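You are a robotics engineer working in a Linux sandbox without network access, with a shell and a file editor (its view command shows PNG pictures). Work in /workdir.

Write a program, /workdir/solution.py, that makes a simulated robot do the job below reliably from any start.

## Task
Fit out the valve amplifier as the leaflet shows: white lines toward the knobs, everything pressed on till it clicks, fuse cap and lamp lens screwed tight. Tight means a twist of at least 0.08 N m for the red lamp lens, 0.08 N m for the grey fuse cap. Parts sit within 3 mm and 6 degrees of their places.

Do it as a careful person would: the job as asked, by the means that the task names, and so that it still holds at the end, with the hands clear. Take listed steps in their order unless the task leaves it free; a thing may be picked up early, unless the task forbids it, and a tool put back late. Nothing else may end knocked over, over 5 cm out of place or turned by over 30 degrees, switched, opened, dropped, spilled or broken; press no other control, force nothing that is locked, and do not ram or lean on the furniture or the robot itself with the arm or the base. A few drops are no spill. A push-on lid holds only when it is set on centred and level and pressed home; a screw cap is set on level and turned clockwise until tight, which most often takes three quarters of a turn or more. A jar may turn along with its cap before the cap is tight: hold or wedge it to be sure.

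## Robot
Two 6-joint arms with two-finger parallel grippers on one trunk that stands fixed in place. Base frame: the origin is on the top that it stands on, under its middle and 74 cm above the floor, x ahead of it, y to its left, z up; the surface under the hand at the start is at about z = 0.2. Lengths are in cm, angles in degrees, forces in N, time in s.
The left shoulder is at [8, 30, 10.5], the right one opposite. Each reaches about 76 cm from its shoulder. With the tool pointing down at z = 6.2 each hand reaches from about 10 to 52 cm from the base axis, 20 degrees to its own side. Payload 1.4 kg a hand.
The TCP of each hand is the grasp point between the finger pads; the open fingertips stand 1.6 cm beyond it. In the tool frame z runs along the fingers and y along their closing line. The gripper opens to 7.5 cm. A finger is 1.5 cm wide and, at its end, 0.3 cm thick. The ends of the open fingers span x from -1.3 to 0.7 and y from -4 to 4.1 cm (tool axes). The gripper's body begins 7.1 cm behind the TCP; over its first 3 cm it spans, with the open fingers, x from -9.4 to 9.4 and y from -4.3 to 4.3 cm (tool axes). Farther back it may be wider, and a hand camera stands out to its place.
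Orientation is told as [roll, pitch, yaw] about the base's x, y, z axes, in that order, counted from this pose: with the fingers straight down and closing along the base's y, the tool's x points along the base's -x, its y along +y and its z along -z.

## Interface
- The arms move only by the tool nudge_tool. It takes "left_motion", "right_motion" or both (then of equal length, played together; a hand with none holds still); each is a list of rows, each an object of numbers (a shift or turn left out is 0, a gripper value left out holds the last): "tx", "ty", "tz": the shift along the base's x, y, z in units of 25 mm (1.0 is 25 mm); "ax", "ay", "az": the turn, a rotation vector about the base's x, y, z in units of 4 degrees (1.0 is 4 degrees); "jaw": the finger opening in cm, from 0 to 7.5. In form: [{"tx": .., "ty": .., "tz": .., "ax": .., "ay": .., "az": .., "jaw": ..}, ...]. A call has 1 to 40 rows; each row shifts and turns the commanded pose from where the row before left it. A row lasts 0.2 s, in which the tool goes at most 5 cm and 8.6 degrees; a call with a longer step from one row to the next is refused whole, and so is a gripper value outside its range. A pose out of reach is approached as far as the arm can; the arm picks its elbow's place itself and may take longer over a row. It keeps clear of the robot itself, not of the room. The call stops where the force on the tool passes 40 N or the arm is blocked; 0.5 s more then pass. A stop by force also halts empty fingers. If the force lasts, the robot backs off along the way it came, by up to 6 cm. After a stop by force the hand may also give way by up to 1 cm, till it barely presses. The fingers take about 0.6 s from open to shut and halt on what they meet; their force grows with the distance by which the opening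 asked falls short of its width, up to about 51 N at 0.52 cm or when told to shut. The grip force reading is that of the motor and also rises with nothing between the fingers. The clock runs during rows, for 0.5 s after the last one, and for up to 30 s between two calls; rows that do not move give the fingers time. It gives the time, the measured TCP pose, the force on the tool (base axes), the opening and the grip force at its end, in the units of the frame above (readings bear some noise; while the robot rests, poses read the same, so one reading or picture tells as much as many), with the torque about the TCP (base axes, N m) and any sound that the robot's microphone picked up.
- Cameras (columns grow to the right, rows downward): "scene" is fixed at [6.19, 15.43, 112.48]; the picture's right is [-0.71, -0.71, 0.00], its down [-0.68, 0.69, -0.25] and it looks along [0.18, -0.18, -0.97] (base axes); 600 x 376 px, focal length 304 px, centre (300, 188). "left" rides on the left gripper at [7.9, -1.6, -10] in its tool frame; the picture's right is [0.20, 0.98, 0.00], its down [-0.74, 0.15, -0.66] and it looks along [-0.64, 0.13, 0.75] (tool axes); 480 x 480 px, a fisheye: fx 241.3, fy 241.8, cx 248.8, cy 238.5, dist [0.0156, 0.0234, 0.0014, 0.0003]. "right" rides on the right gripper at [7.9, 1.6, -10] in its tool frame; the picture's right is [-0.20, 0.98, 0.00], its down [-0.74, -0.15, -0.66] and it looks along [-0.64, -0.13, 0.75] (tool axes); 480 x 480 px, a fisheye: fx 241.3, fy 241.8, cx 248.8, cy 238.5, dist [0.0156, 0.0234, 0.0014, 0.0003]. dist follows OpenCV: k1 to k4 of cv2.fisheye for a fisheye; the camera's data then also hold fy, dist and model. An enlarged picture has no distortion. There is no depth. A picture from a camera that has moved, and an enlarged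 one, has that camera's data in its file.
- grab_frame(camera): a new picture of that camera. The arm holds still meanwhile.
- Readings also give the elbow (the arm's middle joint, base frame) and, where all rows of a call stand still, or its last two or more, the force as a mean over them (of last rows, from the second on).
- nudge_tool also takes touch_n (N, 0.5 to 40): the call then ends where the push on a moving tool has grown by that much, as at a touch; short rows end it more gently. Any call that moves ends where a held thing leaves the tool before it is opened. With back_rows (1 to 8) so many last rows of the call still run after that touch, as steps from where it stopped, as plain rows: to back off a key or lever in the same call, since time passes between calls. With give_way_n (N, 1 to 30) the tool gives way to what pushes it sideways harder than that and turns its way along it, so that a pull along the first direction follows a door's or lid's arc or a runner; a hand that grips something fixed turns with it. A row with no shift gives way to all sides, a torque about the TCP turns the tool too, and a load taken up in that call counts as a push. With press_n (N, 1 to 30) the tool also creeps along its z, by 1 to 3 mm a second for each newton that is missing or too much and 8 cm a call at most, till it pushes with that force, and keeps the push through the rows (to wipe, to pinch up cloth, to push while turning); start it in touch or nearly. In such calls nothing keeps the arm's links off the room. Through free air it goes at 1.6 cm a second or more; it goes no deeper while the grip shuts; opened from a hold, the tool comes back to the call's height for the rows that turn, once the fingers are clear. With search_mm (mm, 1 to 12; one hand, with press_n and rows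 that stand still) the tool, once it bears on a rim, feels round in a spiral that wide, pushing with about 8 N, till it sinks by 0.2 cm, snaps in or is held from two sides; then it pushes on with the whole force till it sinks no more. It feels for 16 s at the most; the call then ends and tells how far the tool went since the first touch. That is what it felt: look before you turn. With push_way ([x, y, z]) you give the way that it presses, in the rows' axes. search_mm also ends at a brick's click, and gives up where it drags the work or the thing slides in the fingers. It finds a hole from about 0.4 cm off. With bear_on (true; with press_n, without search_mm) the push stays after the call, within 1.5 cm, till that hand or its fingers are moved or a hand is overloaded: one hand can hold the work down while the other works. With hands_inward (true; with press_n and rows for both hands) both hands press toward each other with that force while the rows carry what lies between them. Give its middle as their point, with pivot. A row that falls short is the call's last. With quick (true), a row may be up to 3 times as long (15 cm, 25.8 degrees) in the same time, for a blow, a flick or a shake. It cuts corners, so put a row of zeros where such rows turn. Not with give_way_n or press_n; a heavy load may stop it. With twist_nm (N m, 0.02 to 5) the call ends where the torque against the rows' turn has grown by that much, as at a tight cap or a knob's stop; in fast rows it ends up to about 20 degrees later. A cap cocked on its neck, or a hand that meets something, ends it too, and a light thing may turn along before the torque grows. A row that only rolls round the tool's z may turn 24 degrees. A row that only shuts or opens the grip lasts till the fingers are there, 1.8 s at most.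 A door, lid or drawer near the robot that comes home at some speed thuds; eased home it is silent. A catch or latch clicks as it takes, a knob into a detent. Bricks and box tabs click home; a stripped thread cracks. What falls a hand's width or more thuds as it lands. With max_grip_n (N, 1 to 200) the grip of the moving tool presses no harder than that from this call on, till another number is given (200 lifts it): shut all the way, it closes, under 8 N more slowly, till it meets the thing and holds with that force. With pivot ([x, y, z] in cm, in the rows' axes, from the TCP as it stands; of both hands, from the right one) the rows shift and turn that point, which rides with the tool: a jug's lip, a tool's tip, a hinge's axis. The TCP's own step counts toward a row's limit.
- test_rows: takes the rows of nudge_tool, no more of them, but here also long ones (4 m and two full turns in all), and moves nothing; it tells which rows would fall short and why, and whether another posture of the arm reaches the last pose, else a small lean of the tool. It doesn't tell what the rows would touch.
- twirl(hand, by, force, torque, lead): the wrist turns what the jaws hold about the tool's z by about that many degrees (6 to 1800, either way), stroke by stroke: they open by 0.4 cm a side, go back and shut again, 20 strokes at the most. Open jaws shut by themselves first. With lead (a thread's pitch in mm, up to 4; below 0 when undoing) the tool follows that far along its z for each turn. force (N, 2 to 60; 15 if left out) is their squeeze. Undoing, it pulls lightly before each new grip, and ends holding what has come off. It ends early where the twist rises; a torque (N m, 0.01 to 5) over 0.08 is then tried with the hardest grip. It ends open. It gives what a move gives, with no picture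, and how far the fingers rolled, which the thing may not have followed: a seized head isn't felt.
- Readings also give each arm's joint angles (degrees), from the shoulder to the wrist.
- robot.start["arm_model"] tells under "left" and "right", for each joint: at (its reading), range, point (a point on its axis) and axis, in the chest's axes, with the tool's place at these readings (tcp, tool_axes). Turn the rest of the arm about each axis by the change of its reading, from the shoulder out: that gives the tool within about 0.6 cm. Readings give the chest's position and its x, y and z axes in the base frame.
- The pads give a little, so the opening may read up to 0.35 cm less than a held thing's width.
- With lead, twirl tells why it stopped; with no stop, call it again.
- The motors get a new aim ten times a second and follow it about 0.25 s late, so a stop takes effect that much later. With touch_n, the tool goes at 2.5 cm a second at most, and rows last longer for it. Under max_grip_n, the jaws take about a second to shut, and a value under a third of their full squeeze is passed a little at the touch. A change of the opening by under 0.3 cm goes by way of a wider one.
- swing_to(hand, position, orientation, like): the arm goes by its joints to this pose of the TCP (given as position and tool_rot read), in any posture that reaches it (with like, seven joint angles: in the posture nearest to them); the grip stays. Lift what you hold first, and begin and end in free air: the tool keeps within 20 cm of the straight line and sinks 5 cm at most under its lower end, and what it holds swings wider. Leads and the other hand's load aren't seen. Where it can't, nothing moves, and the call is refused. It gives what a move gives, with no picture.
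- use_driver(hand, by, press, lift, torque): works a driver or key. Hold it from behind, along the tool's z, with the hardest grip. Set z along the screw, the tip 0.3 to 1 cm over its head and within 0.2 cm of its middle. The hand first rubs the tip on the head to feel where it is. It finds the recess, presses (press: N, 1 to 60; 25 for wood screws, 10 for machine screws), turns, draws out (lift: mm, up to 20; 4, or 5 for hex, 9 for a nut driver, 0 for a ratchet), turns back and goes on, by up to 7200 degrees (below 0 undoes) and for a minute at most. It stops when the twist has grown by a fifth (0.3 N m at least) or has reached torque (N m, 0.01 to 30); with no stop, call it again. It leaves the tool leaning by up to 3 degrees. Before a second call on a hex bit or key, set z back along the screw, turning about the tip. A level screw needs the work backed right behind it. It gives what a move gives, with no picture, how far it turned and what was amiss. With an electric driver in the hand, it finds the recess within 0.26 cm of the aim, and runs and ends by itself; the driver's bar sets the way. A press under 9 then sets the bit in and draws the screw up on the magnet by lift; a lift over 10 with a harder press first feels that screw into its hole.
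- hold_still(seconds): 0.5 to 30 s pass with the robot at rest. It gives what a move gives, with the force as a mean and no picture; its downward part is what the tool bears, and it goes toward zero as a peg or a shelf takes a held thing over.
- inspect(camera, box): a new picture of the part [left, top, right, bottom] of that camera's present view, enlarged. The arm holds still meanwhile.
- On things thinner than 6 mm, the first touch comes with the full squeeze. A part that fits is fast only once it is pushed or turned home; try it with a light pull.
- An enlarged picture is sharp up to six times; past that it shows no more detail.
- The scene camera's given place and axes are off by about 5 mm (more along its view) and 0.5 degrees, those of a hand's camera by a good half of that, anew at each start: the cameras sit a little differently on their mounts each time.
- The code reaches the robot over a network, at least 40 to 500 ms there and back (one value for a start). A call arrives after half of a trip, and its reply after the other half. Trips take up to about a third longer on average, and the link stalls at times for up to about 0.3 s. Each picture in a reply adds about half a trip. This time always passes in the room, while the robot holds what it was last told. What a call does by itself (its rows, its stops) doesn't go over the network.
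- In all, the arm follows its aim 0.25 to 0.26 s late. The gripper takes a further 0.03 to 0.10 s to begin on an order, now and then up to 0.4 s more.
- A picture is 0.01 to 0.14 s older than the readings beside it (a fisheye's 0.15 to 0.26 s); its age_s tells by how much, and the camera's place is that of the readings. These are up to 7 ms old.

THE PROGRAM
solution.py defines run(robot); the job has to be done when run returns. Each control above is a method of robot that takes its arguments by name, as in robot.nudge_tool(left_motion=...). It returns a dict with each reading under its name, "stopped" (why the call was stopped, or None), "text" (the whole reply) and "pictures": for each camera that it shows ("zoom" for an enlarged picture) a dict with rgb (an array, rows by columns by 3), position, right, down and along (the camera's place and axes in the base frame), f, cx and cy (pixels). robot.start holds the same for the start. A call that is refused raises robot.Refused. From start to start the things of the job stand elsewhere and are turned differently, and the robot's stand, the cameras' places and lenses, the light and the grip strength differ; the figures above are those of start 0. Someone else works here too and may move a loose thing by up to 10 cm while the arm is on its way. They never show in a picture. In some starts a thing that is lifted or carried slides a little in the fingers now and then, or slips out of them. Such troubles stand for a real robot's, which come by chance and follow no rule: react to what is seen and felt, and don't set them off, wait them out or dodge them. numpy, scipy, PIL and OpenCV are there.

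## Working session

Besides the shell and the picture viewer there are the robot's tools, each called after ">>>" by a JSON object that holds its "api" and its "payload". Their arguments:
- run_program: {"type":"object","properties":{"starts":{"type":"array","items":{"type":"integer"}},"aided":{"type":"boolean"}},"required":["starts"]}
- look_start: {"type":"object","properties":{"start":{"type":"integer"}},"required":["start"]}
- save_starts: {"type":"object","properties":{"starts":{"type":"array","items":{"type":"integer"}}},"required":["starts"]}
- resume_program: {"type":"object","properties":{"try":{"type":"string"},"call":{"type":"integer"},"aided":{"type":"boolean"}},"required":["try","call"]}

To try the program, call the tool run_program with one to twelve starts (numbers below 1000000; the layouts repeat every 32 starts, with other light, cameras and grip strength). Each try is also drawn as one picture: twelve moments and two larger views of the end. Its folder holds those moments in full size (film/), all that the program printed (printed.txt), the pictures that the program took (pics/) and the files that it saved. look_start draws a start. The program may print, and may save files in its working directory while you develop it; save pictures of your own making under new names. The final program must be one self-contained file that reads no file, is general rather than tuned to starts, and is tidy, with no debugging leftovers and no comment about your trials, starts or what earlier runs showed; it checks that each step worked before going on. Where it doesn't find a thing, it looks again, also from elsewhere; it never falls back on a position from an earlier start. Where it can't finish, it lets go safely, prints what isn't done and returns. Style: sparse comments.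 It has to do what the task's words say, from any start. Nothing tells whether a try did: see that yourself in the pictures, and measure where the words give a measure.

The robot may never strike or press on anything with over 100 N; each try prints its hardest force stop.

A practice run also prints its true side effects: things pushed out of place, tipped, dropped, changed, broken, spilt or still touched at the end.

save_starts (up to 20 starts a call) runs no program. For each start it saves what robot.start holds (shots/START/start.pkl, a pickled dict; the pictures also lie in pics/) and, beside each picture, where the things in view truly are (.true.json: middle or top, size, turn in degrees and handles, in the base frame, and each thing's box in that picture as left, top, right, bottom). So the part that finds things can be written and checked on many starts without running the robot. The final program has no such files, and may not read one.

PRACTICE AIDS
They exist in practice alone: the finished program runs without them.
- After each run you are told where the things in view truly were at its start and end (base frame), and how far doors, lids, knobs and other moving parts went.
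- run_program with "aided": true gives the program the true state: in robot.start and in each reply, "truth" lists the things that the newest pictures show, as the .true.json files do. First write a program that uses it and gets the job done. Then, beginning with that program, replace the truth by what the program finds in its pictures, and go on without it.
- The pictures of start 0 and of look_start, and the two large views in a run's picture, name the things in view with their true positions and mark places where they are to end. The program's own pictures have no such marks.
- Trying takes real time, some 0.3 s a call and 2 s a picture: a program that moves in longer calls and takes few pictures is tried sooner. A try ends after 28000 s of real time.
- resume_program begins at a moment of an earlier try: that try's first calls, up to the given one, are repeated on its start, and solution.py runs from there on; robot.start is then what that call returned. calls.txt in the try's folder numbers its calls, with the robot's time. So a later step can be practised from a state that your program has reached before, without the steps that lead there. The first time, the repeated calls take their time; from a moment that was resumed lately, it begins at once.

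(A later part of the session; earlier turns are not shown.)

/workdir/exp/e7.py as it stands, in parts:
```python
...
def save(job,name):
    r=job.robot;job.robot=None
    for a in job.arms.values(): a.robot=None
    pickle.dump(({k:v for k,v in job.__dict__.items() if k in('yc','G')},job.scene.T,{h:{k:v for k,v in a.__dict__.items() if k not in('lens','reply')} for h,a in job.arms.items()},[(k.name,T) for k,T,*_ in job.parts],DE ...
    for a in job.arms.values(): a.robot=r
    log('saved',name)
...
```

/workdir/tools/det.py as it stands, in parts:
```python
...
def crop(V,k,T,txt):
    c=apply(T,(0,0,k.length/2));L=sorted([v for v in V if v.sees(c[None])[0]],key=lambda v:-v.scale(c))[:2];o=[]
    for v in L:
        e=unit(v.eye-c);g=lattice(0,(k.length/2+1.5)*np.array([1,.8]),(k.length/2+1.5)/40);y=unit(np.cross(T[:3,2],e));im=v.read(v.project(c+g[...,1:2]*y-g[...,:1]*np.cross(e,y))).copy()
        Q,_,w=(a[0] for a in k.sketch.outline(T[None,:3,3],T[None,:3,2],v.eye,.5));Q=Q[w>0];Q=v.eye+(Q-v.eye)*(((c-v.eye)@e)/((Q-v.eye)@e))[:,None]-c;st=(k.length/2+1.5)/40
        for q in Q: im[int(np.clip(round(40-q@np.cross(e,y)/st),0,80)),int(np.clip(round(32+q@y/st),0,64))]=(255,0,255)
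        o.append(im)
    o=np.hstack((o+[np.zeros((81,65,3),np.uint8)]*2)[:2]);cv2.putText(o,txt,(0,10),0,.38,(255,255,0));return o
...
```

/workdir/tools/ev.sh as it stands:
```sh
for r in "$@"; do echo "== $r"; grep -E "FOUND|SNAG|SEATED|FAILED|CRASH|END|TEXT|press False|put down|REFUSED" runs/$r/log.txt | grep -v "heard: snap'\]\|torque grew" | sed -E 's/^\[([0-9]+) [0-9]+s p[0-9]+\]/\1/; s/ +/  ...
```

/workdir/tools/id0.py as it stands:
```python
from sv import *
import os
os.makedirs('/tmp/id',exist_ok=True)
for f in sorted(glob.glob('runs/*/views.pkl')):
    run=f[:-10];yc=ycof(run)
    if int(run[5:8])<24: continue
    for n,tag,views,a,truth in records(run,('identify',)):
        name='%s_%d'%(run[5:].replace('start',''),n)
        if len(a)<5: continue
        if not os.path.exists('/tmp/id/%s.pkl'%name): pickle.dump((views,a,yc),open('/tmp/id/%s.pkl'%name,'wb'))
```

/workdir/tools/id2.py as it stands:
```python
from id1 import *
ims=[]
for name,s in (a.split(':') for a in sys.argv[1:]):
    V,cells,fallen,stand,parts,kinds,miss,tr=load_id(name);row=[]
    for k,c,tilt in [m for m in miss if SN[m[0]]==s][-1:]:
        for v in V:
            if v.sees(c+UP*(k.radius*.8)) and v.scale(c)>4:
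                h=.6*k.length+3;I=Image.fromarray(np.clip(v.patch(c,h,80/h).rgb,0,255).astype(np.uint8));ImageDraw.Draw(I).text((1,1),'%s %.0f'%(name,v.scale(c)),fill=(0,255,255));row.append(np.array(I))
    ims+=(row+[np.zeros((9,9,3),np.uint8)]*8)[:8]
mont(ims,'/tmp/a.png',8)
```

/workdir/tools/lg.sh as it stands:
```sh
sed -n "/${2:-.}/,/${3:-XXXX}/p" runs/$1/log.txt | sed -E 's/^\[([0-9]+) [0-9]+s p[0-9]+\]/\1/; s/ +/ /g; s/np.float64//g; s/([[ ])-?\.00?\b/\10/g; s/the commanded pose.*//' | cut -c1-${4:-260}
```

>>> {"api": "run_program", "payload": {"starts": [65,72,74,76,78,79,80,83,84,86,89,91], "aided": true}}

```text
start 65: the program ran to its end; ended at 2235 s after 1096 calls; force stops 0; side effects: none; picture: runs/032_start65/film.png
truly, at the start (base frame, cm): blue can capacitor middle [45.7, 22.5, 2.7], turned -3.0 degrees; blue can capacitor middle [58.0, 14.1, 1.7], turned 126.0 degrees; small red valve middle [37.9, 21.7, 2.6], turned 15.0 degrees; small red valve middle [16.4, -8.3, 3.9], turned 59.0 degrees; screening can middle [33.6, -34.2, 4.4], turned -171.0 degrees; screening can middle [52.8, -51.7, 4.3], turned 138.0 degrees; big brown valve middle [51.9, 18.9, 2.0], turned -179.0 degrees; big brown valve middle [38.2, 10.5, 6.4], turned -99.0 degrees; tall black valve middle [23.5, 24.8, 1.8], turned 82.0 degrees; red lamp lens middle [24.0, -43.5, 1.1], turned 118.0 degrees; big cream knob middle [34.8, -51.8, 1.2], turned 27.0 degrees; small black knob middle [28.0, -37.8, 1.2], turned -15.0 degrees; black test lead middle [20.1, -54.5, 0.4]; clamp bridge middle [39.0, 34.5, 0.6], turned -93.0 degrees; front bezel middle [46.0, 34.5, 1.6], turned -88.0 degrees; white disc clamp middle [32.0, 32.0, 1.0], turned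 90.0 degrees
truly, at the end (base frame, cm): blue can capacitor middle [42.8, -9.5, 10.8], turned -89.0 degrees; blue can capacitor middle [42.8, -15.5, 10.8], turned -91.0 degrees; small red valve middle [35.8, 0.1, 10.3], turned -90.0 degrees; screening can middle [35.8, -5.9, 10.5], turned -120.0 degrees; screening can middle [35.8, 0.1, 10.5], turned -151.0 degrees; big brown valve middle [35.8, -18.9, 12.2], turned -90.0 degrees; big brown valve middle [35.8, -12.3, 12.2], turned -89.0 degrees; tall black valve middle [35.8, -25.1, 11.4], turned -90.0 degrees; grey fuse cap middle [28.2, -24.7, 8.8], turned -52.0 degrees; red lamp lens middle [28.2, -18.7, 7.3], turned -88.0 degrees; big cream knob middle [28.2, -0.7, 7.6], turned 97.0 degrees; small black knob middle [28.2, -12.5, 7.6], turned 105.0 degrees; small black knob middle [28.2, -6.9, 7.6], turned 161.0 degrees; grey gear middle [25.0, 41.2, 0.9], turned 90.0 degrees; drive frame middle [34.8, 54.0, 2.9], turned -90.0 degrees; black plug middle [10.7, -52.7, 0.8], turned 90.0 degrees

start 72: the program ran to its end; ended at 1888 s after 1090 calls; force stops 0; side effects: none; picture: runs/032_start72/film.png
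truly, at the start (base frame, cm): white cartridge fuse middle [25.4, 20.5, 1.8], turned 90.0 degrees; blue can capacitor middle [12.7, 11.2, 4.5], turned 15.0 degrees; blue can capacitor middle [31.8, 20.5, 5.0], turned -72.0 degrees; small red valve middle [53.2, 22.1, 3.9], turned 167.0 degrees; small red valve middle [35.2, 34.2, 4.1], turned -101.0 degrees; screening can middle [21.8, -31.7, 4.4], turned 157.0 degrees; screening can middle [59.6, -30.3, 4.3], turned -30.0 degrees; big brown valve middle [44.6, 26.9, 6.4], turned -78.0 degrees; big brown valve middle [43.2, 34.5, 2.5], turned 165.0 degrees; tall black valve middle [28.1, 38.1, 1.8], turned -7.0 degrees; grey fuse cap middle [18.5, -10.5, 1.2], turned 7.0 degrees; red lamp lens middle [18.8, -20.9, 1.0], turned -13.0 degrees; big cream knob middle [29.1, -22.5, 1.2], turned 124.0 degrees; small black knob middle [39.7, -30.6, 1.2], turned 111.0 degrees; small black knob middle [11.2, -12.3, 1.0], turned -180.0 degrees; clamp bridge middle [39.1, 44.5, 0.6], turned -94.0 degrees
truly, at the end (base frame, cm): white cartridge fuse middle [28.3, -14.7, 7.9], turned 44.0 degrees; blue can capacitor middle [42.8, -5.5, 10.8], turned -90.0 degrees; blue can capacitor middle [42.8, 0.5, 10.8], turned -91.0 degrees; small red valve middle [35.8, 4.1, 10.3], turned -88.0 degrees; small red valve middle [35.8, 10.1, 10.3], turned -90.0 degrees; screening can middle [35.8, 4.1, 10.5], turned 177.0 degrees; screening can middle [35.8, 10.1, 10.5], turned -20.0 degrees; big brown valve middle [35.8, -2.3, 12.2], turned -91.0 degrees; big brown valve middle [35.8, -8.9, 12.2], turned -90.0 degrees; tall black valve middle [35.8, -15.1, 11.4], turned -91.0 degrees; grey fuse cap middle [28.2, -14.7, 8.8], turned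 7.0 degrees; red lamp lens middle [28.2, -8.7, 7.3], turned -42.0 degrees; big cream knob middle [28.2, 9.3, 7.6], turned 114.0 degrees; small black knob middle [28.2, -2.5, 7.6], turned -142.0 degrees; small black knob middle [28.2, 3.1, 7.6], turned -169.0 degrees; green plug middle [10.7, -60.3, 0.8], turned 90.0 degrees

start 74: the program ran to its end; ended at 1904 s after 983 calls; force stops 0; side effects: none; picture: runs/032_start74/film.png
truly, at the start (base frame, cm): white cartridge fuse middle [25.4, 25.5, 1.8], turned 90.0 degrees; blue can capacitor middle [17.4, 33.5, 4.5], turned -113.0 degrees; blue can capacitor middle [16.3, 3.6, 4.5], turned 154.0 degrees; small red valve middle [24.7, 38.0, 1.5], turned -98.0 degrees; small red valve middle [31.9, 32.0, 4.5], turned 83.0 degrees; screening can middle [26.2, -28.9, 4.4], turned 128.0 degrees; screening can middle [56.0, -30.6, 4.3], turned -122.0 degrees; big brown valve middle [54.6, 33.7, 2.0], turned -58.0 degrees; big brown valve middle [36.8, 39.6, 2.1], turned 110.0 degrees; tall black valve middle [16.6, 24.7, 1.7], turned 107.0 degrees; grey fuse cap middle [29.2, -16.3, 1.3], turned -175.0 degrees; red lamp lens middle [8.2, -0.5, 1.0], turned 0.0 degrees; big cream knob middle [42.9, -23.9, 1.2], turned -178.0 degrees; small black knob middle [35.0, -25.1, 1.2], turned -34.0 degrees; small black knob middle [20.1, -20.6, 1.2], turned 21.0 degrees; white disc clamp middle [32.0, 47.0, 1.0], turned 90.0 degrees
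truly, at the end (base frame, cm): white cartridge fuse middle [28.2, -9.7, 7.9], turned 120.0 degrees; blue can capacitor middle [42.8, -0.5, 10.8], turned -90.0 degrees; blue can capacitor middle [42.8, 5.5, 10.8], turned -90.0 degrees; small red valve middle [35.8, 9.1, 10.3], turned -91.0 degrees; small red valve middle [35.8, 15.1, 10.3], turned -89.0 degrees; screening can middle [35.8, 15.1, 10.5], turned 168.0 degrees; screening can middle [35.8, 9.1, 10.5], turned -72.0 degrees; big brown valve middle [35.8, -3.9, 12.2], turned -91.0 degrees; big brown valve middle [35.8, 2.7, 12.2], turned -90.0 degrees; tall black valve middle [35.8, -10.1, 11.4], turned -91.0 degrees; grey fuse cap middle [28.2, -9.7, 8.8], turned 138.0 degrees; red lamp lens middle [28.2, -3.7, 7.3], turned -114.0 degrees; big cream knob middle [28.2, 14.3, 7.6], turned -127.0 degrees; small black knob middle [28.2, 8.1, 7.6], turned 25.0 degrees; small black knob middle [28.2, 2.5, 7.6], turned 19.0 degrees; test supply middle [25.0, -62.8, 3.0], turned -90.0 degrees

start 76: the program ran to its end; ended at 1711 s after 1007 calls; force stops 0; side effects: none; picture: runs/032_start76/film.png
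truly, at the start (base frame, cm): white cartridge fuse middle [25.4, 20.5, 1.8], turned 90.0 degrees; blue can capacitor middle [18.2, 10.6, 4.5], turned -76.0 degrees; blue can capacitor middle [25.3, 31.8, 4.6], turned -135.0 degrees; small red valve middle [42.3, 35.1, 1.6], turned -179.0 degrees; small red valve middle [31.7, 36.1, 4.1], turned -167.0 degrees; screening can middle [41.3, -45.3, 4.3], turned -162.0 degrees; screening can middle [27.3, -26.3, 4.4], turned 73.0 degrees; big brown valve middle [8.9, 13.9, 2.0], turned -127.0 degrees; big brown valve middle [38.2, 20.5, 6.4], turned -99.0 degrees; tall black valve middle [54.2, 25.9, 1.6], turned 77.0 degrees; grey fuse cap middle [40.0, -22.8, 1.3], turned -146.0 degrees; red lamp lens middle [11.7, 0.1, 1.0], turned 148.0 degrees; big cream knob middle [40.1, -31.5, 1.2], turned -179.0 degrees; small black knob middle [20.2, -24.8, 1.2], turned -178.0 degrees; small black knob middle [35.0, -25.6, 1.2], turned -47.0 degrees; white disc clamp middle [32.0, 42.0, 1.0], turned 90.0 degrees
truly, at the end (base frame, cm): white cartridge fuse middle [28.1, -14.7, 7.9], turned 48.0 degrees; blue can capacitor middle [42.8, 0.5, 10.8], turned -90.0 degrees; blue can capacitor middle [42.8, -5.5, 10.8], turned -90.0 degrees; screening can middle [35.8, 4.1, 10.5], turned -94.0 degrees; screening can middle [35.8, 10.1, 10.5], turned 114.0 degrees; big brown valve middle [35.8, -8.9, 12.2], turned -89.0 degrees; big brown valve middle [35.8, -2.3, 12.2], turned -91.0 degrees; tall black valve middle [35.8, -15.1, 11.4], turned -90.0 degrees; grey fuse cap middle [28.2, -14.7, 8.8], turned 164.0 degrees; red lamp lens middle [28.2, -8.7, 7.3], turned -111.0 degrees; big cream knob middle [28.2, 9.3, 7.6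], turned -159.0 degrees; small black knob middle [28.2, -2.5, 7.6], turned -58.0 degrees; small black knob middle [28.2, 3.1, 7.6], turned -26.0 degrees; grey gear middle [25.0, 51.2, 0.9], turned 90.0 degrees; white gear middle [25.0, 44.5, 0.9], turned 90.0 degrees; drive frame middle [34.8, 64.0, 2.9], turned -90.0 degrees

start 78: the program ran to its end; ended at 2642 s after 1415 calls; force stops 0; side effects: none; picture: runs/032_start78/film.png
truly, at the start (base frame, cm): blue can capacitor middle [28.9, 26.3, 1.9], turned -8.0 degrees; blue can capacitor middle [17.8, -9.0, 4.5], turned 59.0 degrees; small red valve middle [15.1, -0.5, 3.9], turned -87.0 degrees; small red valve middle [37.8, 28.2, 2.4], turned -171.0 degrees; screening can middle [19.0, -24.7, 4.4], turned 30.0 degrees; screening can middle [30.0, -54.7, 4.4], turned -179.0 degrees; big brown valve middle [46.5, 22.6, 2.0], turned 101.0 degrees; big brown valve middle [18.2, 8.4, 2.0], turned -132.0 degrees; tall black valve middle [16.9, 22.5, 1.6], turned 149.0 degrees; grey fuse cap middle [18.8, -30.6, 1.2], turned 10.0 degrees; red lamp lens middle [43.4, -41.2, 1.1], turned 163.0 degrees; big cream knob middle [25.8, -48.5, 1.2], turned 10.0 degrees; small black knob middle [14.1, -41.0, 1.0], turned 157.0 degrees; small black knob middle [35.3, -36.1, 1.2], turned -90.0 degrees; black test lead middle [20.1, -54.5, 0.4]; clamp bridge middle [39.0, 34.5, 0.6], turned -93.0 degrees
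truly, at the end (base frame, cm): white cartridge fuse middle [28.2, -24.7, 7.9], turned 75.0 degrees; blue can capacitor middle [42.8, -15.5, 10.8], turned -91.0 degrees; blue can capacitor middle [42.8, -9.5, 10.8], turned -91.0 degrees; small red valve middle [35.8, 0.1, 10.3], turned -90.0 degrees; small red valve middle [35.8, -5.9, 10.3], turned -90.0 degrees; screening can middle [35.8, -5.9, 10.5], turned 80.0 degrees; screening can middle [35.8, 0.1, 10.5], turned -77.0 degrees; big brown valve middle [35.8, -18.9, 12.2], turned -90.0 degrees; big brown valve middle [35.8, -12.3, 12.2], turned -89.0 degrees; tall black valve middle [35.8, -25.1, 11.4], turned -90.0 degrees; grey fuse cap middle [28.2, -24.7, 8.8], turned -13.0 degrees; red lamp lens middle [28.2, -18.7, 7.3], turned -83.0 degrees; big cream knob middle [28.2, -0.7, 7.6], turned 67.0 degrees; small black knob middle [28.2, -12.5, 7.6], turned -115.0 degrees; small black knob middle [28.2, -6.9, 7.6], turned -60.0 degrees; blue plug middle [10.7, -59.7, 0.8], turned 90.0 degrees

start 79: the program ran to its end; ended at 1372 s after 859 calls; force stops 0; side effects: amp can1 is still touched; picture: runs/032_start79/film.png
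truly, at the start (base frame, cm): blue can capacitor middle [31.5, 15.8, 1.9], turned -9.0 degrees; blue can capacitor middle [11.3, 0.9, 4.5], turned -26.0 degrees; small red valve middle [35.3, 12.1, 2.5], turned 36.0 degrees; small red valve middle [58.1, 4.8, 3.9], turned 119.0 degrees; screening can middle [25.3, -50.8, 4.4], turned -10.0 degrees; screening can middle [43.4, -44.8, 4.4], turned 101.0 degrees; big brown valve middle [16.3, -2.7, 2.0], turned 33.0 degrees; big brown valve middle [41.7, 14.1, 2.0], turned -62.0 degrees; tall black valve middle [44.6, 0.5, 5.6], turned -106.0 degrees; grey fuse cap middle [37.0, -56.2, 1.3], turned -149.0 degrees; red lamp lens middle [13.1, -39.7, 1.0], turned -115.0 degrees; big cream knob middle [43.2, -60.5, 1.0], turned -63.0 degrees; small black knob middle [48.4, -46.4, 1.2], turned -12.0 degrees; small black knob middle [25.1, -44.2, 1.2], turned -33.0 degrees; clamp bridge middle [39.0, 24.5, 0.6], turned -93.0 degrees; black test lead middle [20.1, -64.5, 0.4]
truly, at the end (base frame, cm): white cartridge fuse middle [25.4, 0.5, 1.8], turned 90.0 degrees; blue can capacitor middle [12.8, 60.4, 30.3], turned 34.0 degrees; blue can capacitor middle [43.2, -20.3, 10.8], turned -92.0 degrees; small red valve middle [35.3, 12.1, 2.5], turned 36.0 degrees; small red valve middle [58.1, 4.8, 3.9], turned 119.0 degrees; screening can middle [25.3, -50.8, 4.4], turned -10.0 degrees; screening can middle [43.4, -44.8, 4.4], turned 101.0 degrees; big brown valve middle [16.3, -2.7, 2.0], turned 33.0 degrees; big brown valve middle [41.7, 14.1, 2.0], turned -62.0 degrees; tall black valve middle [44.6, 0.5, 5.6], turned -106.0 degrees; grey fuse cap middle [37.0, -56.2, 1.3], turned -149.0 degrees; red lamp lens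 middle [13.1, -39.7, 1.0], turned -115.0 degrees; big cream knob middle [43.2, -60.5, 1.0], turned -63.0 degrees; small black knob middle [48.4, -46.4, 1.2], turned -12.0 degrees; small black knob middle [25.1, -44.2, 1.2], turned -33.0 degrees; black plug middle [10.7, -62.7, 0.8], turned 90.0 degrees
While clearing away: dev cap

start 80: the program ran to its end; ended at 1663 s after 995 calls; force stops 0; side effects: none; picture: runs/032_start80/film.png
truly, at the start (base frame, cm): white cartridge fuse middle [25.4, 20.5, 1.8], turned 90.0 degrees; blue can capacitor middle [16.9, 18.0, 1.7], turned -84.0 degrees; blue can capacitor middle [31.8, 20.5, 5.0], turned -72.0 degrees; small red valve middle [15.5, -1.0, 3.9], turned -117.0 degrees; small red valve middle [53.4, 34.0, 3.9], turned 5.0 degrees; screening can middle [17.0, -24.5, 4.3], turned -19.0 degrees; screening can middle [34.3, -37.1, 4.4], turned 33.0 degrees; big brown valve middle [52.7, 26.7, 2.0], turned -31.0 degrees; big brown valve middle [36.8, 35.3, 2.1], turned 77.0 degrees; tall black valve middle [28.0, 35.4, 1.8], turned -39.0 degrees; grey fuse cap middle [32.2, -23.5, 1.3], turned 27.0 degrees; red lamp lens middle [17.1, -13.7, 1.0], turned -31.0 degrees; big cream knob middle [65.2, -33.6, 1.0], turned 121.0 degrees; small black knob middle [48.3, -28.8, 1.2], turned 156.0 degrees; small black knob middle [37.4, -27.6, 1.2], turned -67.0 degrees; white disc clamp middle [32.0, 42.0, 1.0], turned 90.0 degrees
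truly, at the end (base frame, cm): white cartridge fuse middle [28.1, -14.7, 7.9], turned 58.0 degrees; blue can capacitor middle [42.8, -5.5, 10.8], turned -90.0 degrees; blue can capacitor middle [42.8, 0.5, 10.8], turned -90.0 degrees; small red valve middle [35.8, 4.1, 10.3], turned -90.0 degrees; screening can middle [35.8, 4.1, 10.5], turned 62.0 degrees; screening can middle [35.8, 10.1, 10.5], turned 104.0 degrees; big brown valve middle [35.8, -8.9, 12.2], turned -90.0 degrees; big brown valve middle [35.8, -2.3, 12.2], turned -90.0 degrees; tall black valve middle [35.8, -15.1, 11.4], turned -91.0 degrees; grey fuse cap middle [28.2, -14.7, 8.8], turned -21.0 degrees; red lamp lens middle [28.2, -8.7, 7.3], turned 10.0 degrees; big cream knob middle [28.2, 9.3, 7.6], turned -177.0 degrees; small black knob middle [28.2, -2.5, 7.6], turned -154.0 degrees; small black knob middle [28.2, 3.1, 7.6], turned 2.0 degrees; amplifier board jig middle [12.0, -77.0, 2.7], turned -90.0 degrees; grey gear middle [25.0, 51.2, 0.9], turned 90.0 degrees

start 83: the program ran to its end; ended at 1992 s after 1164 calls; force stops 0; side effects: none; picture: runs/032_start83/film.png
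truly, at the start (base frame, cm): blue can capacitor middle [37.9, 15.2, 1.9], turned -7.0 degrees; blue can capacitor middle [15.0, 1.9, 4.5], turned 100.0 degrees; small red valve middle [43.5, 13.3, 3.9], turned 9.0 degrees; small red valve middle [25.4, 6.9, 4.5], turned -82.0 degrees; screening can middle [14.8, -46.8, 4.3], turned -169.0 degrees; screening can middle [56.0, -51.2, 4.3], turned 6.0 degrees; big brown valve middle [53.1, 5.0, 2.0], turned 151.0 degrees; big brown valve middle [18.7, -7.0, 2.0], turned -6.0 degrees; tall black valve middle [15.8, 15.6, 1.6], turned -172.0 degrees; grey fuse cap middle [23.4, -45.9, 1.3], turned 40.0 degrees; red lamp lens middle [18.6, -20.3, 1.0], turned 8.0 degrees; big cream knob middle [40.6, -56.1, 1.2], turned 91.0 degrees; small black knob middle [29.9, -52.1, 1.2], turned -136.0 degrees; small black knob middle [50.5, -57.2, 1.1], turned -166.0 degrees; clamp bridge middle [39.3, 25.8, 0.6], turned -95.0 degrees; black test lead middle [20.1, -64.5, 0.4]
truly, at the end (base frame, cm): white cartridge fuse middle [28.1, -34.9, 7.9], turned 71.0 degrees; blue can capacitor middle [42.8, -25.8, 10.8], turned -91.0 degrees; blue can capacitor middle [42.9, -19.8, 10.8], turned -91.0 degrees; small red valve middle [35.9, -16.2, 10.3], turned -90.0 degrees; small red valve middle [36.0, -10.2, 10.3], turned -90.0 degrees; screening can middle [35.9, -16.2, 10.5], turned -30.0 degrees; screening can middle [36.0, -10.2, 10.5], turned 57.0 degrees; big brown valve middle [35.8, -29.2, 12.2], turned -89.0 degrees; big brown valve middle [35.9, -22.6, 12.2], turned -92.0 degrees; tall black valve middle [35.8, -35.4, 11.4], turned -91.0 degrees; grey fuse cap middle [28.2, -34.9, 8.8], turned -9.0 degrees; red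 lamp lens middle [28.2, -28.9, 7.3], turned -102.0 degrees; big cream knob middle [28.4, -10.9, 7.6], turned 138.0 degrees; small black knob middle [28.3, -17.1, 7.6], turned -68.0 degrees; small black knob middle [28.3, -22.7, 7.6], turned -127.0 degrees; black plug middle [10.7, -62.7, 0.8], turned 90.0 degrees

start 84: the program ran to its end; ended at 1653 s after 1024 calls; force stops 0; side effects: none; picture: runs/032_start84/film.png
truly, at the start (base frame, cm): white cartridge fuse middle [25.4, 20.5, 1.8], turned 90.0 degrees; blue can capacitor middle [21.9, 32.4, 4.5], turned 155.0 degrees; blue can capacitor middle [11.1, 12.1, 1.7], turned -158.0 degrees; small red valve middle [18.6, 6.5, 3.9], turned -82.0 degrees; small red valve middle [17.4, 12.7, 3.9], turned -122.0 degrees; screening can middle [42.9, -24.3, 4.4], turned 112.0 degrees; screening can middle [29.3, -23.5, 4.4], turned 107.0 degrees; big brown valve middle [54.9, 26.7, 2.0], turned 141.0 degrees; big brown valve middle [38.2, 20.5, 6.4], turned -99.0 degrees; tall black valve middle [31.7, 15.5, 5.2], turned 92.0 degrees; grey fuse cap middle [13.9, -1.5, 1.2], turned 118.0 degrees; red lamp lens middle [49.4, -13.3, 1.1], turned 97.0 degrees; big cream knob middle [37.1, -23.4, 1.2], turned 86.0 degrees; small black knob middle [44.0, -41.7, 1.0], turned -92.0 degrees; small black knob middle [52.8, -30.2, 1.0], turned -174.0 degrees; white disc clamp middle [32.0, 42.0, 1.0], turned 90.0 degrees
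truly, at the end (base frame, cm): white cartridge fuse middle [28.2, -14.7, 7.9], turned 58.0 degrees; blue can capacitor middle [42.8, 0.5, 10.8], turned -90.0 degrees; blue can capacitor middle [42.8, -5.5, 10.8], turned -91.0 degrees; small red valve middle [35.8, 10.1, 10.3], turned -91.0 degrees; small red valve middle [35.8, 4.1, 10.3], turned -87.0 degrees; screening can middle [35.8, 4.1, 10.5], turned 152.0 degrees; screening can middle [35.8, 10.1, 10.5], turned -174.0 degrees; big brown valve middle [35.8, -8.9, 12.2], turned -89.0 degrees; big brown valve middle [35.8, -2.3, 12.2], turned -90.0 degrees; tall black valve middle [37.1, 15.1, 1.8], turned 90.0 degrees; grey fuse cap middle [28.2, -14.7, 8.8], turned 89.0 degrees; red lamp lens middle [28.2, -8.7, 7.3], turned 127.0 degrees; big cream knob middle [28.2, 9.3, 7.6], turned 106.0 degrees; small black knob middle [28.2, 3.1, 7.6], turned -1.0 degrees; small black knob middle [28.2, -2.5, 7.6], turned -24.0 degrees; green plug middle [10.7, -60.3, 0.8], turned 90.0 degrees

start 86: the program ran to its end; ended at 42 s after 31 calls; force stops 0; side effects: none; picture: runs/032_start86/film.png
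truly, at the start (base frame, cm): blue can capacitor middle [31.9, 3.3, 4.5], turned 88.0 degrees; blue can capacitor middle [16.4, -11.4, 1.7], turned -89.0 degrees; small red valve middle [8.5, -9.9, 3.9], turned 157.0 degrees; small red valve middle [25.4, -3.1, 4.5], turned -82.0 degrees; screening can middle [26.2, -55.4, 4.4], turned -118.0 degrees; screening can middle [46.6, -61.2, 4.4], turned 111.0 degrees; big brown valve middle [51.0, 5.7, 2.0], turned 142.0 degrees; big brown valve middle [38.2, -9.5, 6.4], turned -99.0 degrees; tall black valve middle [17.9, -21.6, 1.7], turned 44.0 degrees; grey fuse cap middle [11.5, -50.3, 1.2], turned -70.0 degrees; red lamp lens middle [39.9, -61.9, 1.1], turned 4.0 degrees; big cream knob middle [17.9, -42.6, 1.0], turned -89.0 degrees; small black knob middle [17.9, -49.2, 1.0], turned -167.0 degrees; small black knob middle [20.4, -68.6, 1.2], turned 63.0 degrees; amplifier chassis middle [35.0, -32.5, 6.6], turned -90.0 degrees; drive frame middle [34.8, 34.0, 2.9], turned -90.0 degrees
truly, at the end (base frame, cm): white cartridge fuse middle [25.4, -9.5, 1.8], turned 90.0 degrees; blue can capacitor middle [31.9, 3.3, 4.5], turned 88.0 degrees; blue can capacitor middle [16.4, -11.4, 1.7], turned -89.0 degrees; small red valve middle [8.5, -9.9, 3.9], turned 157.0 degrees; small red valve middle [25.4, -3.1, 4.5], turned -82.0 degrees; screening can middle [26.2, -55.4, 4.4], turned -118.0 degrees; screening can middle [46.6, -61.2, 4.4], turned 111.0 degrees; big brown valve middle [51.0, 5.7, 2.0], turned 142.0 degrees; big brown valve middle [38.2, -9.5, 6.4], turned -99.0 degrees; tall black valve middle [17.9, -21.6, 1.7], turned 44.0 degrees; red lamp lens middle [39.9, -61.9, 1.1], turned 4.0 degrees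; big cream knob middle [17.9, -42.6, 1.0], turned -89.0 degrees; small black knob middle [20.4, -68.6, 1.2], turned 63.0 degrees; black plug middle [10.7, -72.7, 0.8], turned 90.0 degrees; black test lead middle [20.1, -74.5, 0.4]; black plug middle [10.7, -76.3, 0.8], turned 90.0 degrees

start 89: the program ran to its end; ended at 1677 s after 917 calls; force stops 0; side effects: none; picture: runs/032_start89/film.png
truly, at the start (base frame, cm): white cartridge fuse middle [25.4, 20.5, 1.8], turned 90.0 degrees; blue can capacitor middle [14.6, 27.6, 4.5], turned -76.0 degrees; blue can capacitor middle [55.8, 25.3, 4.5], turned 2.0 degrees; small red valve middle [31.0, 34.8, 4.1], turned -107.0 degrees; small red valve middle [17.7, 2.9, 3.9], turned 145.0 degrees; screening can middle [17.6, -10.8, 4.3], turned -65.0 degrees; screening can middle [18.0, -19.9, 4.3], turned -157.0 degrees; big brown valve middle [10.9, 2.6, 2.0], turned 7.0 degrees; big brown valve middle [38.2, 20.5, 6.4], turned -99.0 degrees; tall black valve middle [54.4, 34.5, 1.6], turned 69.0 degrees; grey fuse cap middle [44.6, -28.8, 1.3], turned -141.0 degrees; red lamp lens middle [18.7, -27.4, 1.0], turned 175.0 degrees; big cream knob middle [44.2, -43.1, 1.0], turned -158.0 degrees; small black knob middle [41.0, -36.3, 1.2], turned -71.0 degrees; small black knob middle [25.8, -21.6, 1.2], turned -39.0 degrees; white disc clamp middle [32.0, 42.0, 1.0], turned 90.0 degrees
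truly, at the end (base frame, cm): white cartridge fuse middle [28.1, -14.7, 7.9], turned 49.0 degrees; blue can capacitor middle [42.8, -5.5, 10.8], turned -90.0 degrees; blue can capacitor middle [42.8, 0.5, 10.8], turned -90.0 degrees; small red valve middle [35.8, 4.1, 10.3], turned -90.0 degrees; small red valve middle [35.8, 10.1, 10.3], turned -89.0 degrees; screening can middle [35.8, 4.1, 10.5], turned -36.0 degrees; screening can middle [35.8, 10.1, 10.5], turned -117.0 degrees; big brown valve middle [35.8, -8.9, 12.2], turned -89.0 degrees; big brown valve middle [35.8, -2.3, 12.2], turned -90.0 degrees; tall black valve middle [35.8, -15.1, 11.4], turned -90.0 degrees; grey fuse cap middle [28.2, -14.7, 8.8], turned -111.0 degrees; red lamp lens middle [28.2, -8.7, 7.3], turned 8.0 degrees; big cream knob middle [28.2, 9.3, 7.6], turned -58.0 degrees; small black knob middle [28.2, 3.1, 7.6], turned 8.0 degrees; small black knob middle [28.2, -2.5, 7.6], turned 132.0 degrees; test supply middle [25.0, -67.8, 3.0], turned -90.0 degrees

start 91: the program ran to its end; ended at 2044 s after 1146 calls; force stops 0; side effects: none; picture: runs/032_start91/film.png
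truly, at the start (base frame, cm): blue can capacitor middle [14.9, 12.9, 4.5], turned -87.0 degrees; blue can capacitor middle [19.0, 3.8, 4.5], turned 46.0 degrees; small red valve middle [16.7, -21.2, 3.9], turned -156.0 degrees; small red valve middle [30.2, 15.9, 1.6], turned 164.0 degrees; screening can middle [17.0, -35.6, 4.3], turned -151.0 degrees; screening can middle [42.3, -46.9, 4.4], turned 160.0 degrees; big brown valve middle [13.2, -5.8, 2.0], turned 65.0 degrees; big brown valve middle [38.2, 0.5, 6.4], turned -99.0 degrees; tall black valve middle [53.5, 9.6, 1.7], turned -69.0 degrees; grey fuse cap middle [33.4, -51.4, 1.3], turned -83.0 degrees; red lamp lens middle [23.4, -43.3, 1.1], turned -126.0 degrees; big cream knob middle [19.2, -57.1, 1.1], turned -50.0 degrees; small black knob middle [20.9, -49.1, 1.2], turned -165.0 degrees; small black knob middle [56.9, -50.6, 1.0], turned -18.0 degrees; clamp bridge middle [39.0, 24.5, 0.6], turned -93.0 degrees; black test lead middle [20.1, -64.5, 0.4]
truly, at the end (base frame, cm): white cartridge fuse middle [28.2, -34.7, 7.9], turned -19.0 degrees; blue can capacitor middle [42.8, -25.6, 10.8], turned -90.0 degrees; blue can capacitor middle [42.8, -19.6, 10.8], turned -90.0 degrees; small red valve middle [35.8, -9.9, 10.3], turned -91.0 degrees; small red valve middle [35.8, -15.9, 10.3], turned -91.0 degrees; screening can middle [35.8, -15.9, 10.5], turned -61.0 degrees; screening can middle [35.8, -9.9, 10.5], turned -141.0 degrees; big brown valve middle [35.8, -28.9, 12.2], turned -89.0 degrees; big brown valve middle [35.8, -22.3, 12.2], turned -90.0 degrees; tall black valve middle [35.8, -35.1, 11.4], turned -90.0 degrees; grey fuse cap middle [28.2, -34.7, 8.8], turned -74.0 degrees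; red lamp lens middle [28.2, -28.7, 7.3], turned -145.0 degrees; big cream knob middle [28.2, -10.7, 7.6], turned -2.0 degrees; small black knob middle [28.2, -16.9, 7.6], turned -54.0 degrees; small black knob middle [28.2, -22.5, 7.6], turned 47.0 degrees; black plug middle [10.7, -62.7, 0.8], turned 90.0 degrees
```

```bash
cd /workdir; cat runs/032_start86/log.txt | cut -c1-250; N=14 W=170 sh tools/ev.sh 032_start79 032_start84; grep -n -A12 "STEP 8" runs/032_start84/log.txt | cut -c1-170
```

```text
[30 38s p10] cal right 8
[31 42s p10] CRASH Snag("the left hand's camera does not find the sockets") run:2482 prepare:2295 calibrate:1490
[31 42s p10] END ['C', 'C', 'r', 'r', 'can', 'can', 'B', 'B', 'T', 'f', 'lens', 'cap', 'K', 'k', 'k'] cpu1 real76
== 032_start79
122 FOUND C[-24.7 23.0 4.5]0.0 ERR[-1.0 -.4 .0] C[-4.9 38.8 1.8]L830.0 ERR[-1.4 .5 -.1] r[22.0 28.5 4.0]0.0 ERR[-1.1 1.2 .1] r[-1.2 35.1 2.4]L-850.0 ERR[-1.5 .5 -.1] can[
139 FOUND f?
180 FOUND f?
219 SEATED C [.4 -.8 .0] yaw -2.0 tilt 0 fitted True
253  None ['the left tool went since the first touch: [-0.72, 0.02, -0.1]']
254 press False dip:1.20 2:1.14 3:1.10 4:1.12 4:1.11
293  None ['the left tool went since the first touch: [-0.67, -0.61, -0.1]']
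294 press False dip:1.32 2:1.35 3:1.31 4:1.29 4:1.27
335  None ['the left tool went since the first touch: [-0.67, -0.57, -0.08]']
336 press False dip:1.16 2:1.16 3:1.11 4:1.09 4:1.08
379  None ['the left tool went since the first touch: [-0.7, -0.54, -0.09]']
380 press False dip:1.27 2:1.28 3:1.25 4:1.22 4:1.21
383 SNAG the blue capacitor does not go on @ persist:2267 <lambda>:2491 fit:2278 insert:2111
402  None ['the left tool went since the first touch: [0.48, -0.31, -0.1]']
== 032_start84
115 FOUND T?
144 FOUND T?
190 FOUND T?
243 put down can[-17.4 -6.4 4.2]
243 SNAG the red lamp lens is not where it was @ persist:2267 <lambda>:2301 rake:2217
270 FOUND T[17.0 -15.8 1.8]L-870.0 ERR[20.3 -33.8 -3.4]
319 SNAG the blue capacitor is not where it was @ persist:2267 <lambda>:2491 fit:2276 fetch:2180 pick:1937
337 FOUND
357 put down C[-9.5 -34.0 1.8]L89
463 SEATED r [.0 .0 .0] yaw 3.0 tilt 0 fitted True
587 put down B[-25.0 12.3 1.9]L-60
710 FAILED 8 neither hand can get at the tall black valve
788 SEATED lens [.0 .0 .0] yaw tilt 0 fitted False
889 SEATED cap [.0 .0 .0] yaw tilt 0 fitted False
257:[705 1072s p173] STEP 8 T cpu77 real1677
258-[705 1072s p173]  study T[17.0 -15.8 1.8]L-87
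259-[710 1083s p175]     study 1 [.09 -.02 .33][3.7 1.2 2.9] proof 0.14 (29/6) sh [-.21 -.06 .00]  ERR[15.2 -33.4 .0] tilt99/90
260-[710 1083s p175]     line False 0.0 unseen 360 tilt99/90
261-[710 1083s p175] FAILED 8 neither hand can get at the tall black valve
262-[710 1083s p175] STEP 9 f cpu80 real1691
263-[710 1083s p175]  study f[-9.7 23.0 1.8]
264-[714 1088s p177]     study 1 [.05 .08 .00][.6 -.7 -.0] proof 0.23 (74/22) sh [.02 .04 .01]  ERR[-.1 .1 .0] tilt1/0
265-[714 1088s p177]  pick f[-9.7 23.1 1.8] right turn-110 tilt30 h2.9 jaw+2.4 cost 3.8
266-[718 1097s p178]     pick 1 [-.00 .00 .00][.0 .0 .0] proof 0.17 (69/20) sh [.05 -.08 .04]  ERR[-.1 .1 .0] tilt1/0
267-[724 1104s p178]   grip 0.43 True
268-[725 1106s p178]   seat the fuse holder[-7 -12]150 turn-110 tilt30 h3.1
269-[735 1120s p180]     reg [-.01 -.00 .05] 0.71 way [-.6 -.4 .7]
```

```bash
cd /workdir; N=12 W=135 sh tools/ev.sh 032_start65 032_start72 032_start74 032_start76 032_start78 032_start80 032_start83 032_start89 032_start91 | grep -v "SEATED\|FOUND$\|put down" | sed 's/@ persist:[0-9]* <lambda>:[0-9]* fit:[0-9]*//'
```

```text
== 032_start65
121 FOUND C[11.0 32.7 3.5]L980.0 ERR[.3 -2.3 .8]
148 SNAG the blue capacitor is not where it was  fetch:2176 study:1873
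210  stopped in row 10 (left hand): it sank and bears again, or is held from two sides
281  stopped in row 1 (left hand): the held thing left the tool
281 SNAG the left arm was stopped on its way  insert:2103 offer:2060 reach:1539 go:1386 travel:805
323  stopped in row 10 (left hand): it sank and bears again, or is held from two sides
438  stopped in row 10 (left hand): it sank and bears again, or is held from two sides
== 032_start72
117 FOUND T[-6.7 41.3 1.5]L820.0 ERR[.2 .7 -.3]
408  None ['the left tool went since the first touch: [-0.25, -0.6, -0.04]']
409 press False dip:1.08 2:1.14 3:1.13 4:1.08 4:1.06
459  stopped in row 10 (left hand): it sank and bears again, or is held from two sides
572  stopped in row 10 (left hand): it sank and bears again, or is held from two sides
665 press False dip:1.44 2:1.25 3:1.07 4:0.86 4:0.59
682 press False dip:1.52 2:1.27 3:1.08 4:0.88 4:0.75
699 press False dip:1.53 2:1.39 3:1.10 4:0.82 4:0.54
718 press False dip:1.73 2:1.66 3:1.46 4:1.19 4:0.92
== 032_start74
182  stopped in row 10 (left hand): it sank and bears again, or is held from two sides
314  stopped in row 10 (left hand): it sank and bears again, or is held from two sides
588  None ['the left tool went since the first touch: [-1.13, -0.08, 0.01]']
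589 press False dip:0.99 2:1.05 3:1.03 4:0.99 4:0.98
641  stopped in row 10 (left hand): it sank and bears again, or is held from two sides
== 032_start76
650  stopped in row 10 (left hand): it sank and bears again, or is held from two sides
1007 END [] cpu74 real2559
== 032_start78
198  stopped in row 10 (left hand): it sank and bears again, or is held from two sides
249 press False dip:1.26 2:1.39 3:1.38 4:1.39 6:1.33
279 press False dip:1.23 2:1.36 3:1.35 4:1.32 6:1.31
309 press False dip:1.21 2:1.35 3:1.34 4:1.31 6:1.23
337 press False dip:1.17 2:1.29 3:1.26 4:1.26 6:1.21
339 SNAG the blue capacitor does not go on  insert:2111
378 press False dip:1.22 2:1.30 3:1.22 4:1.19 6:1.12
417 press False dip:1.19 2:1.28 3:1.28 4:1.25 6:1.24
454 press False dip:1.16 2:1.26 3:1.23 4:1.21 6:1.16
493 press False dip:1.18 2:1.29 3:1.28 4:1.26 6:1.23
495 SNAG the blue capacitor does not go on  insert:2111
== 032_start80
257  stopped in row 10 (left hand): it sank and bears again, or is held from two sides
571  stopped in row 10 (left hand): it sank and bears again, or is held from two sides
995 END [] cpu75 real2468
== 032_start83
120 FOUND f?
372 press False dip:6.65 2:1.44 3:1.44 4:1.44 6:1.43 8:1.41 10:1.36 12:1.32 14:1.19
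374  None ['heard: pop']
391 press False dip:6.68 2:1.44 3:1.44 4:1.44 6:1.42 8:1.42 10:1.37 12:1.34 14:1.29
== 032_start89
577  stopped in row 10 (left hand): it sank and bears again, or is held from two sides
917 END [] cpu61 real2507
== 032_start91
593  stopped in row 10 (left hand): it sank and bears again, or is held from two sides
1074 SNAG the small black knob is not where it was  fetch:2180 pick:1937
1146 END [] cpu75 real2944
```

```bash
cd /workdir; sh tools/lg.sh 032_start78 "\[279 " "\[310 " 170 | tail -12; grep -E " pick C|  seat|press" runs/032_start78/log.txt | sed -n '1,5p;20,30p' | cut -c1-130; sh tools/lg.sh 032_start83 "\[35[0-9] " "\[41[0-9] " 150 | grep -E "seat|press|measure|TEXT|SEATED"; sh tools/lg.sh 032_start72 "\[65[0-9] " "\[74[0-9] " 150 | grep -E "seat|press|SNAG|SEATED"; sed -i 's/\[-1:\]:/[-1:]:/' tools/id2.py; python3 tools/id0.py; rm /tmp/a.png; python3 tools/id2.py 032_84_115:T 032_84_190:T 2>&1 | tail -1; ls /tmp/id | grep 032_84; python3 - <<'E'
from PIL import Image
import numpy as np,glob
ims=[]
for r in ('032_start79','032_start83'):
    f=sorted(glob.glob('runs/%s/pics/*scene.png'%r))[:2];print(f)
    ims+=[Image.open(x).crop((240,110,400,270)).resize((320,320),Image.LANCZOS) for x in f]
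W=Image.new('RGB',(1280,320))
for i,x in enumerate(ims): W.paste(x,(320*i,0))
W.save('/tmp/b.png')
E
```

```text
1378 pick k[-20.9 -28.9 1.1] right turn-180 tilt-0 h1.4 jaw+2.4 cost 5.5
1383 pick 1 [.01 .01 0][.5 -.3 0] proof 0.20 (62/52) sh [.05 .22 .10] ERR[0 -.4 .1] tilt1/0
1388 grip 2.12 True
1389 seat the treble shaft[-7 0]-90 turn-180 tilt-0 h1.3
1397 reg [.10 .09 .06] 0.76 way [-.1 -.5 .9]
1397 reg [-.15 -.24 -.01] 0.55 way [-.7 .5 .5]
1397 measure 2 [-.05 -.02 -.19][-1.4 .4 0] 0.76 sh [-.01 -.03 .01] [.01 .03 -.01] ERR[0 0 0] tilt3/3
1409 TEXT nudge_tool None ['heard: snap']
1409 press True dip:0.23 2:-0.14
1413 IN k True
1413 SEATED k [0 0 0] yaw tilt 0 fitted True
1415 END [] cpu86 real3731
[132 260s p50]  pick C[-17.2 3.5 4.5] right turn0 tilt20 h6.4 jaw+2.4 cost 2.1
[140 279s p51]   seat rear socket 1[8 3]0 turn0 tilt20 h6.3
[160 313s p53]   press True dip:0.34 2:0.07
[172 334s p57]  pick C[-6.5 38.9 1.9]L82 left turn170 tilt-70 h7.8 jaw+2.4 cost 21.4
[182 360s p58]   seat the rack[-3 29]-70 turn170 tilt-70 h7.8
[419 725s p73]   seat rear socket 2[8 -3]0 turn82 tilt41 h6.7
[454 774s p75]   press False dip:1.16 2:1.26 3:1.23 4:1.21 6:1.16
[456 777s p75]   seat rear socket 2[8 -3]0 turn82 tilt41 h6.7
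[493 826s p77]   press False dip:1.18 2:1.29 3:1.28 4:1.26 6:1.23
[497 837s p77]   seat rear socket 2[8 -3]0 turn82 tilt41 h6.7
[535 894s p79]   press False dip:1.27 2:1.39 3:1.40 4:1.38 6:1.33
[537 896s p79]   seat rear socket 2[8 -3]0 turn82 tilt41 h6.6
[560 927s p81]   press True dip:1.07 2:0.16 3:-0.09
[581 967s p86]   seat socket 1[1 13]0 turn40 tilt20 h5.1
[591 985s p88]   press True dip:0.66 2:0.10
[610 1020s p93]   seat the rack[-3 23]100 turn160 tilt60 h5.9
356 measure 2 [-.03 -.05 .02][-.5 .6 0] 0.74 sh [0 0 0] [-.14 .14 -.02] ERR[-.2 .3 -.1] tilt2/2
372 press False dip:6.65 2:1.44 3:1.44 4:1.44 6:1.43 8:1.41 10:1.36 12:1.32 14:1.19
373 TEXT nudge_tool None ['heard: snap']
374 TEXT nudge_tool None ['heard: pop']
374 seat socket 1[1 13]-130 turn170 tilt31 h6.3
380 measure 2 [.14 .11 .03][.6 -1.3 0] 0.74 sh [0 0 0] [-.07 .22 -.07] ERR[-.1 .3 0] tilt1/1
391 press False dip:6.68 2:1.44 3:1.44 4:1.44 6:1.42 8:1.42 10:1.37 12:1.34 14:1.29
393 seat socket 1[1 13]-130 turn170 tilt29 h6.2
398 measure 2 [0 -.13 .03][.1 .1 0] 0.78 sh [0 0 -.01] [0 0 .01] ERR[-.1 .3 0] tilt1/1
408 TEXT nudge_tool None ['heard: snap']
408 press True dip:6.79 2:1.19 3:1.15 4:1.14 6:0.90 8:0.43 10:-0.03
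665 press False dip:1.44 2:1.25 3:1.07 4:0.86 4:0.59
667 seat the fuse holder[-7 -12]150 turn-110 tilt30 h2.9
682 press False dip:1.52 2:1.27 3:1.08 4:0.88 4:0.75
684 seat the fuse holder[-7 -12]140 turn-110 tilt30 h2.9
699 press False dip:1.53 2:1.39 3:1.10 4:0.82 4:0.54
701 seat the fuse holder[-7 -12]140 turn-110 tilt30 h2.9
718 press False dip:1.73 2:1.66 3:1.46 4:1.19 4:0.92
720 SNAG the fuse does not go on @ persist:2267 <lambda>:2491 fit:2278 insert:2111
722 seat the fuse holder[-7 -12]140 turn-110 tilt30 h2.9
736 press False dip:1.50 2:1.31 3:1.20 4:1.00 4:0.78
738 seat the fuse holder[-7 -12]140 turn-110 tilt30 h2.9
FileNotFoundError: [Errno 2] No such file or directory: '/tmp/id/032_84_115.pkl'
032_84_128.pkl
032_84_178.pkl
032_84_254.pkl
032_84_334.pkl
032_84_90.pkl
['runs/032_start79/pics/000_scene.png', 'runs/032_start79/pics/007_scene.png']
['runs/032_start83/pics/000_scene.png', 'runs/032_start83/pics/007_scene.png']
```

View /tmp/b.png

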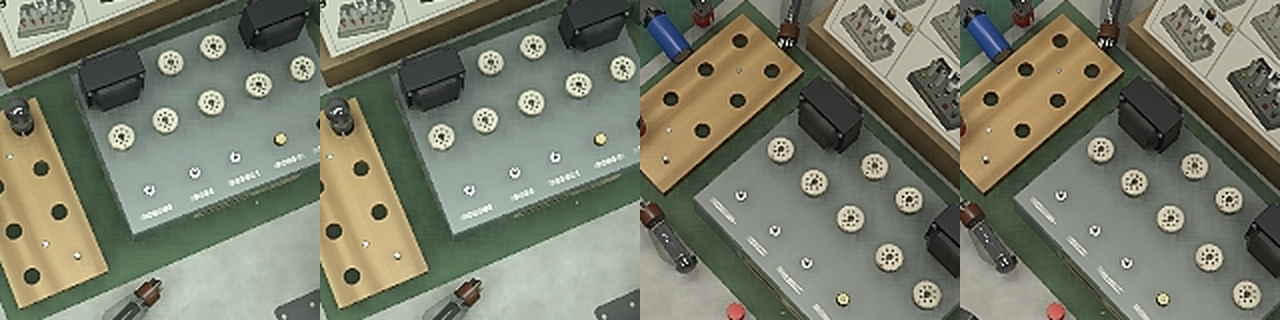

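```bash
cd /workdir; awk -F'[[ ]' '$2>=200 && $2<=340' runs/032_start78/log.txt | grep -E "measure|home|reg|pick C|line" | sed 's/ [0-9]*s p[0-9]*\]//; s/  */ /g' | cut -c1-140 | sed -n '1,22p';  awk -F'[[ ]' '$2>=640 && $2<=770' runs/032_start72/log.txt | grep -E "measure|press T" | sed 's/ [0-9]*s p[0-9]*\]//; s/  */ /g' | cut -c1-140 | tail -4; rm /tmp/a.png; python3 tools/id2.py 032_84_90:T 032_84_178:T
```

```text
[202 pick C[-3.2 29.4 5.0] right turn80 tilt40 h6.4 jaw+2.4 cost 2.3
[230 reg [.00 .00 .00] 0.00 way [-.2 -.7 .6]
[230 reg [.04 .07 -.11] 0.57 way [-.8 .2 .6]
[230 measure 2 [.12 -.01 .02][-.1 .7 .0] 0.72 sh [-.14 .03 .09] [.00 -.00 -.00] ERR[.2 -.1 -.1] tilt2/3 yaw1
[230 line True -0.8 unseen 0 yaw1
[244 home 14 7.7 [-.38 -.08 .06][-1.2 4.1 2.2] [12 20 76 73 36 72]
[260 reg [.00 .00 .00] 0.00 way [-.2 -.8 .6]
[260 reg [-.02 -.00 -.11] 0.53 way [-.8 .2 .6]
[260 measure 2 [-.07 -.03 -.02][-.1 .4 -.0] 0.71 sh [-.10 .05 .09] [.00 -.00 -.00] ERR[.2 -.0 -.1] tilt3/3 yaw0
[260 line True -0.1 unseen 0 yaw0
[274 home 14 6.5 [-.32 -.07 -.01][-.8 3.0 2.4] [12 18 79 71 36 72]
[290 reg [.00 .00 .00] 0.00 way [-.2 -.8 .6]
[290 reg [-.01 .03 -.12] 0.55 way [-.8 .2 .6]
[290 measure 2 [.02 -.01 -.02][-.0 .3 .0] 0.69 sh [-.15 .06 .07] [.00 -.00 -.00] ERR[.3 -.0 -.1] tilt2/2 yaw-0
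[290 line True 0.1 unseen 0 yaw0
[304 home 14 2.9 [-.15 -.01 .31][-.2 2.8 1.4] [11 17 79 70 37 71]
[318 reg [.00 .00 .00] 0.00 way [-.2 -.8 .6]
[318 reg [-.01 .06 -.03] 0.55 way [-.9 .1 .5]
[318 measure 2 [-.04 -.00 -.02][-.4 -.1 .0] 0.68 sh [-.11 .02 .05] [.00 -.00 -.00] ERR[.2 -.0 -.1] tilt2/2 yaw-0
[318 line True 0.2 unseen 0 yaw-0
[332 home 14 5.5 [-.26 -.07 .03][-.7 3.2 2.0] [11 18 79 70 37 71]
[729 measure 2 [.05 -.00 -.06][.3 -.4 -.0] 0.58 sh [-.01 .01 -.01] [.01 -.01 .01] ERR[-.0 -.0 -.0] tilt2/2
[744 measure 2 [-.06 .03 .04][.0 .0 .0] 0.56 sh [-.00 .00 -.00] [.00 -.00 .00] ERR[-.0 .0 .0] tilt2/2
[763 measure 2 [.13 -.17 .01][.1 -.4 .0] 0.56 sh [.00 .00 -.01] [-.00 -.01 .01] ERR[.0 -.0 .0] tilt1/2
[770 press True dip:1.41 2:1.01 3:0.66 4:0.39 4:0.02rm: cannot remove '/tmp/a.png': No such file or directory
```

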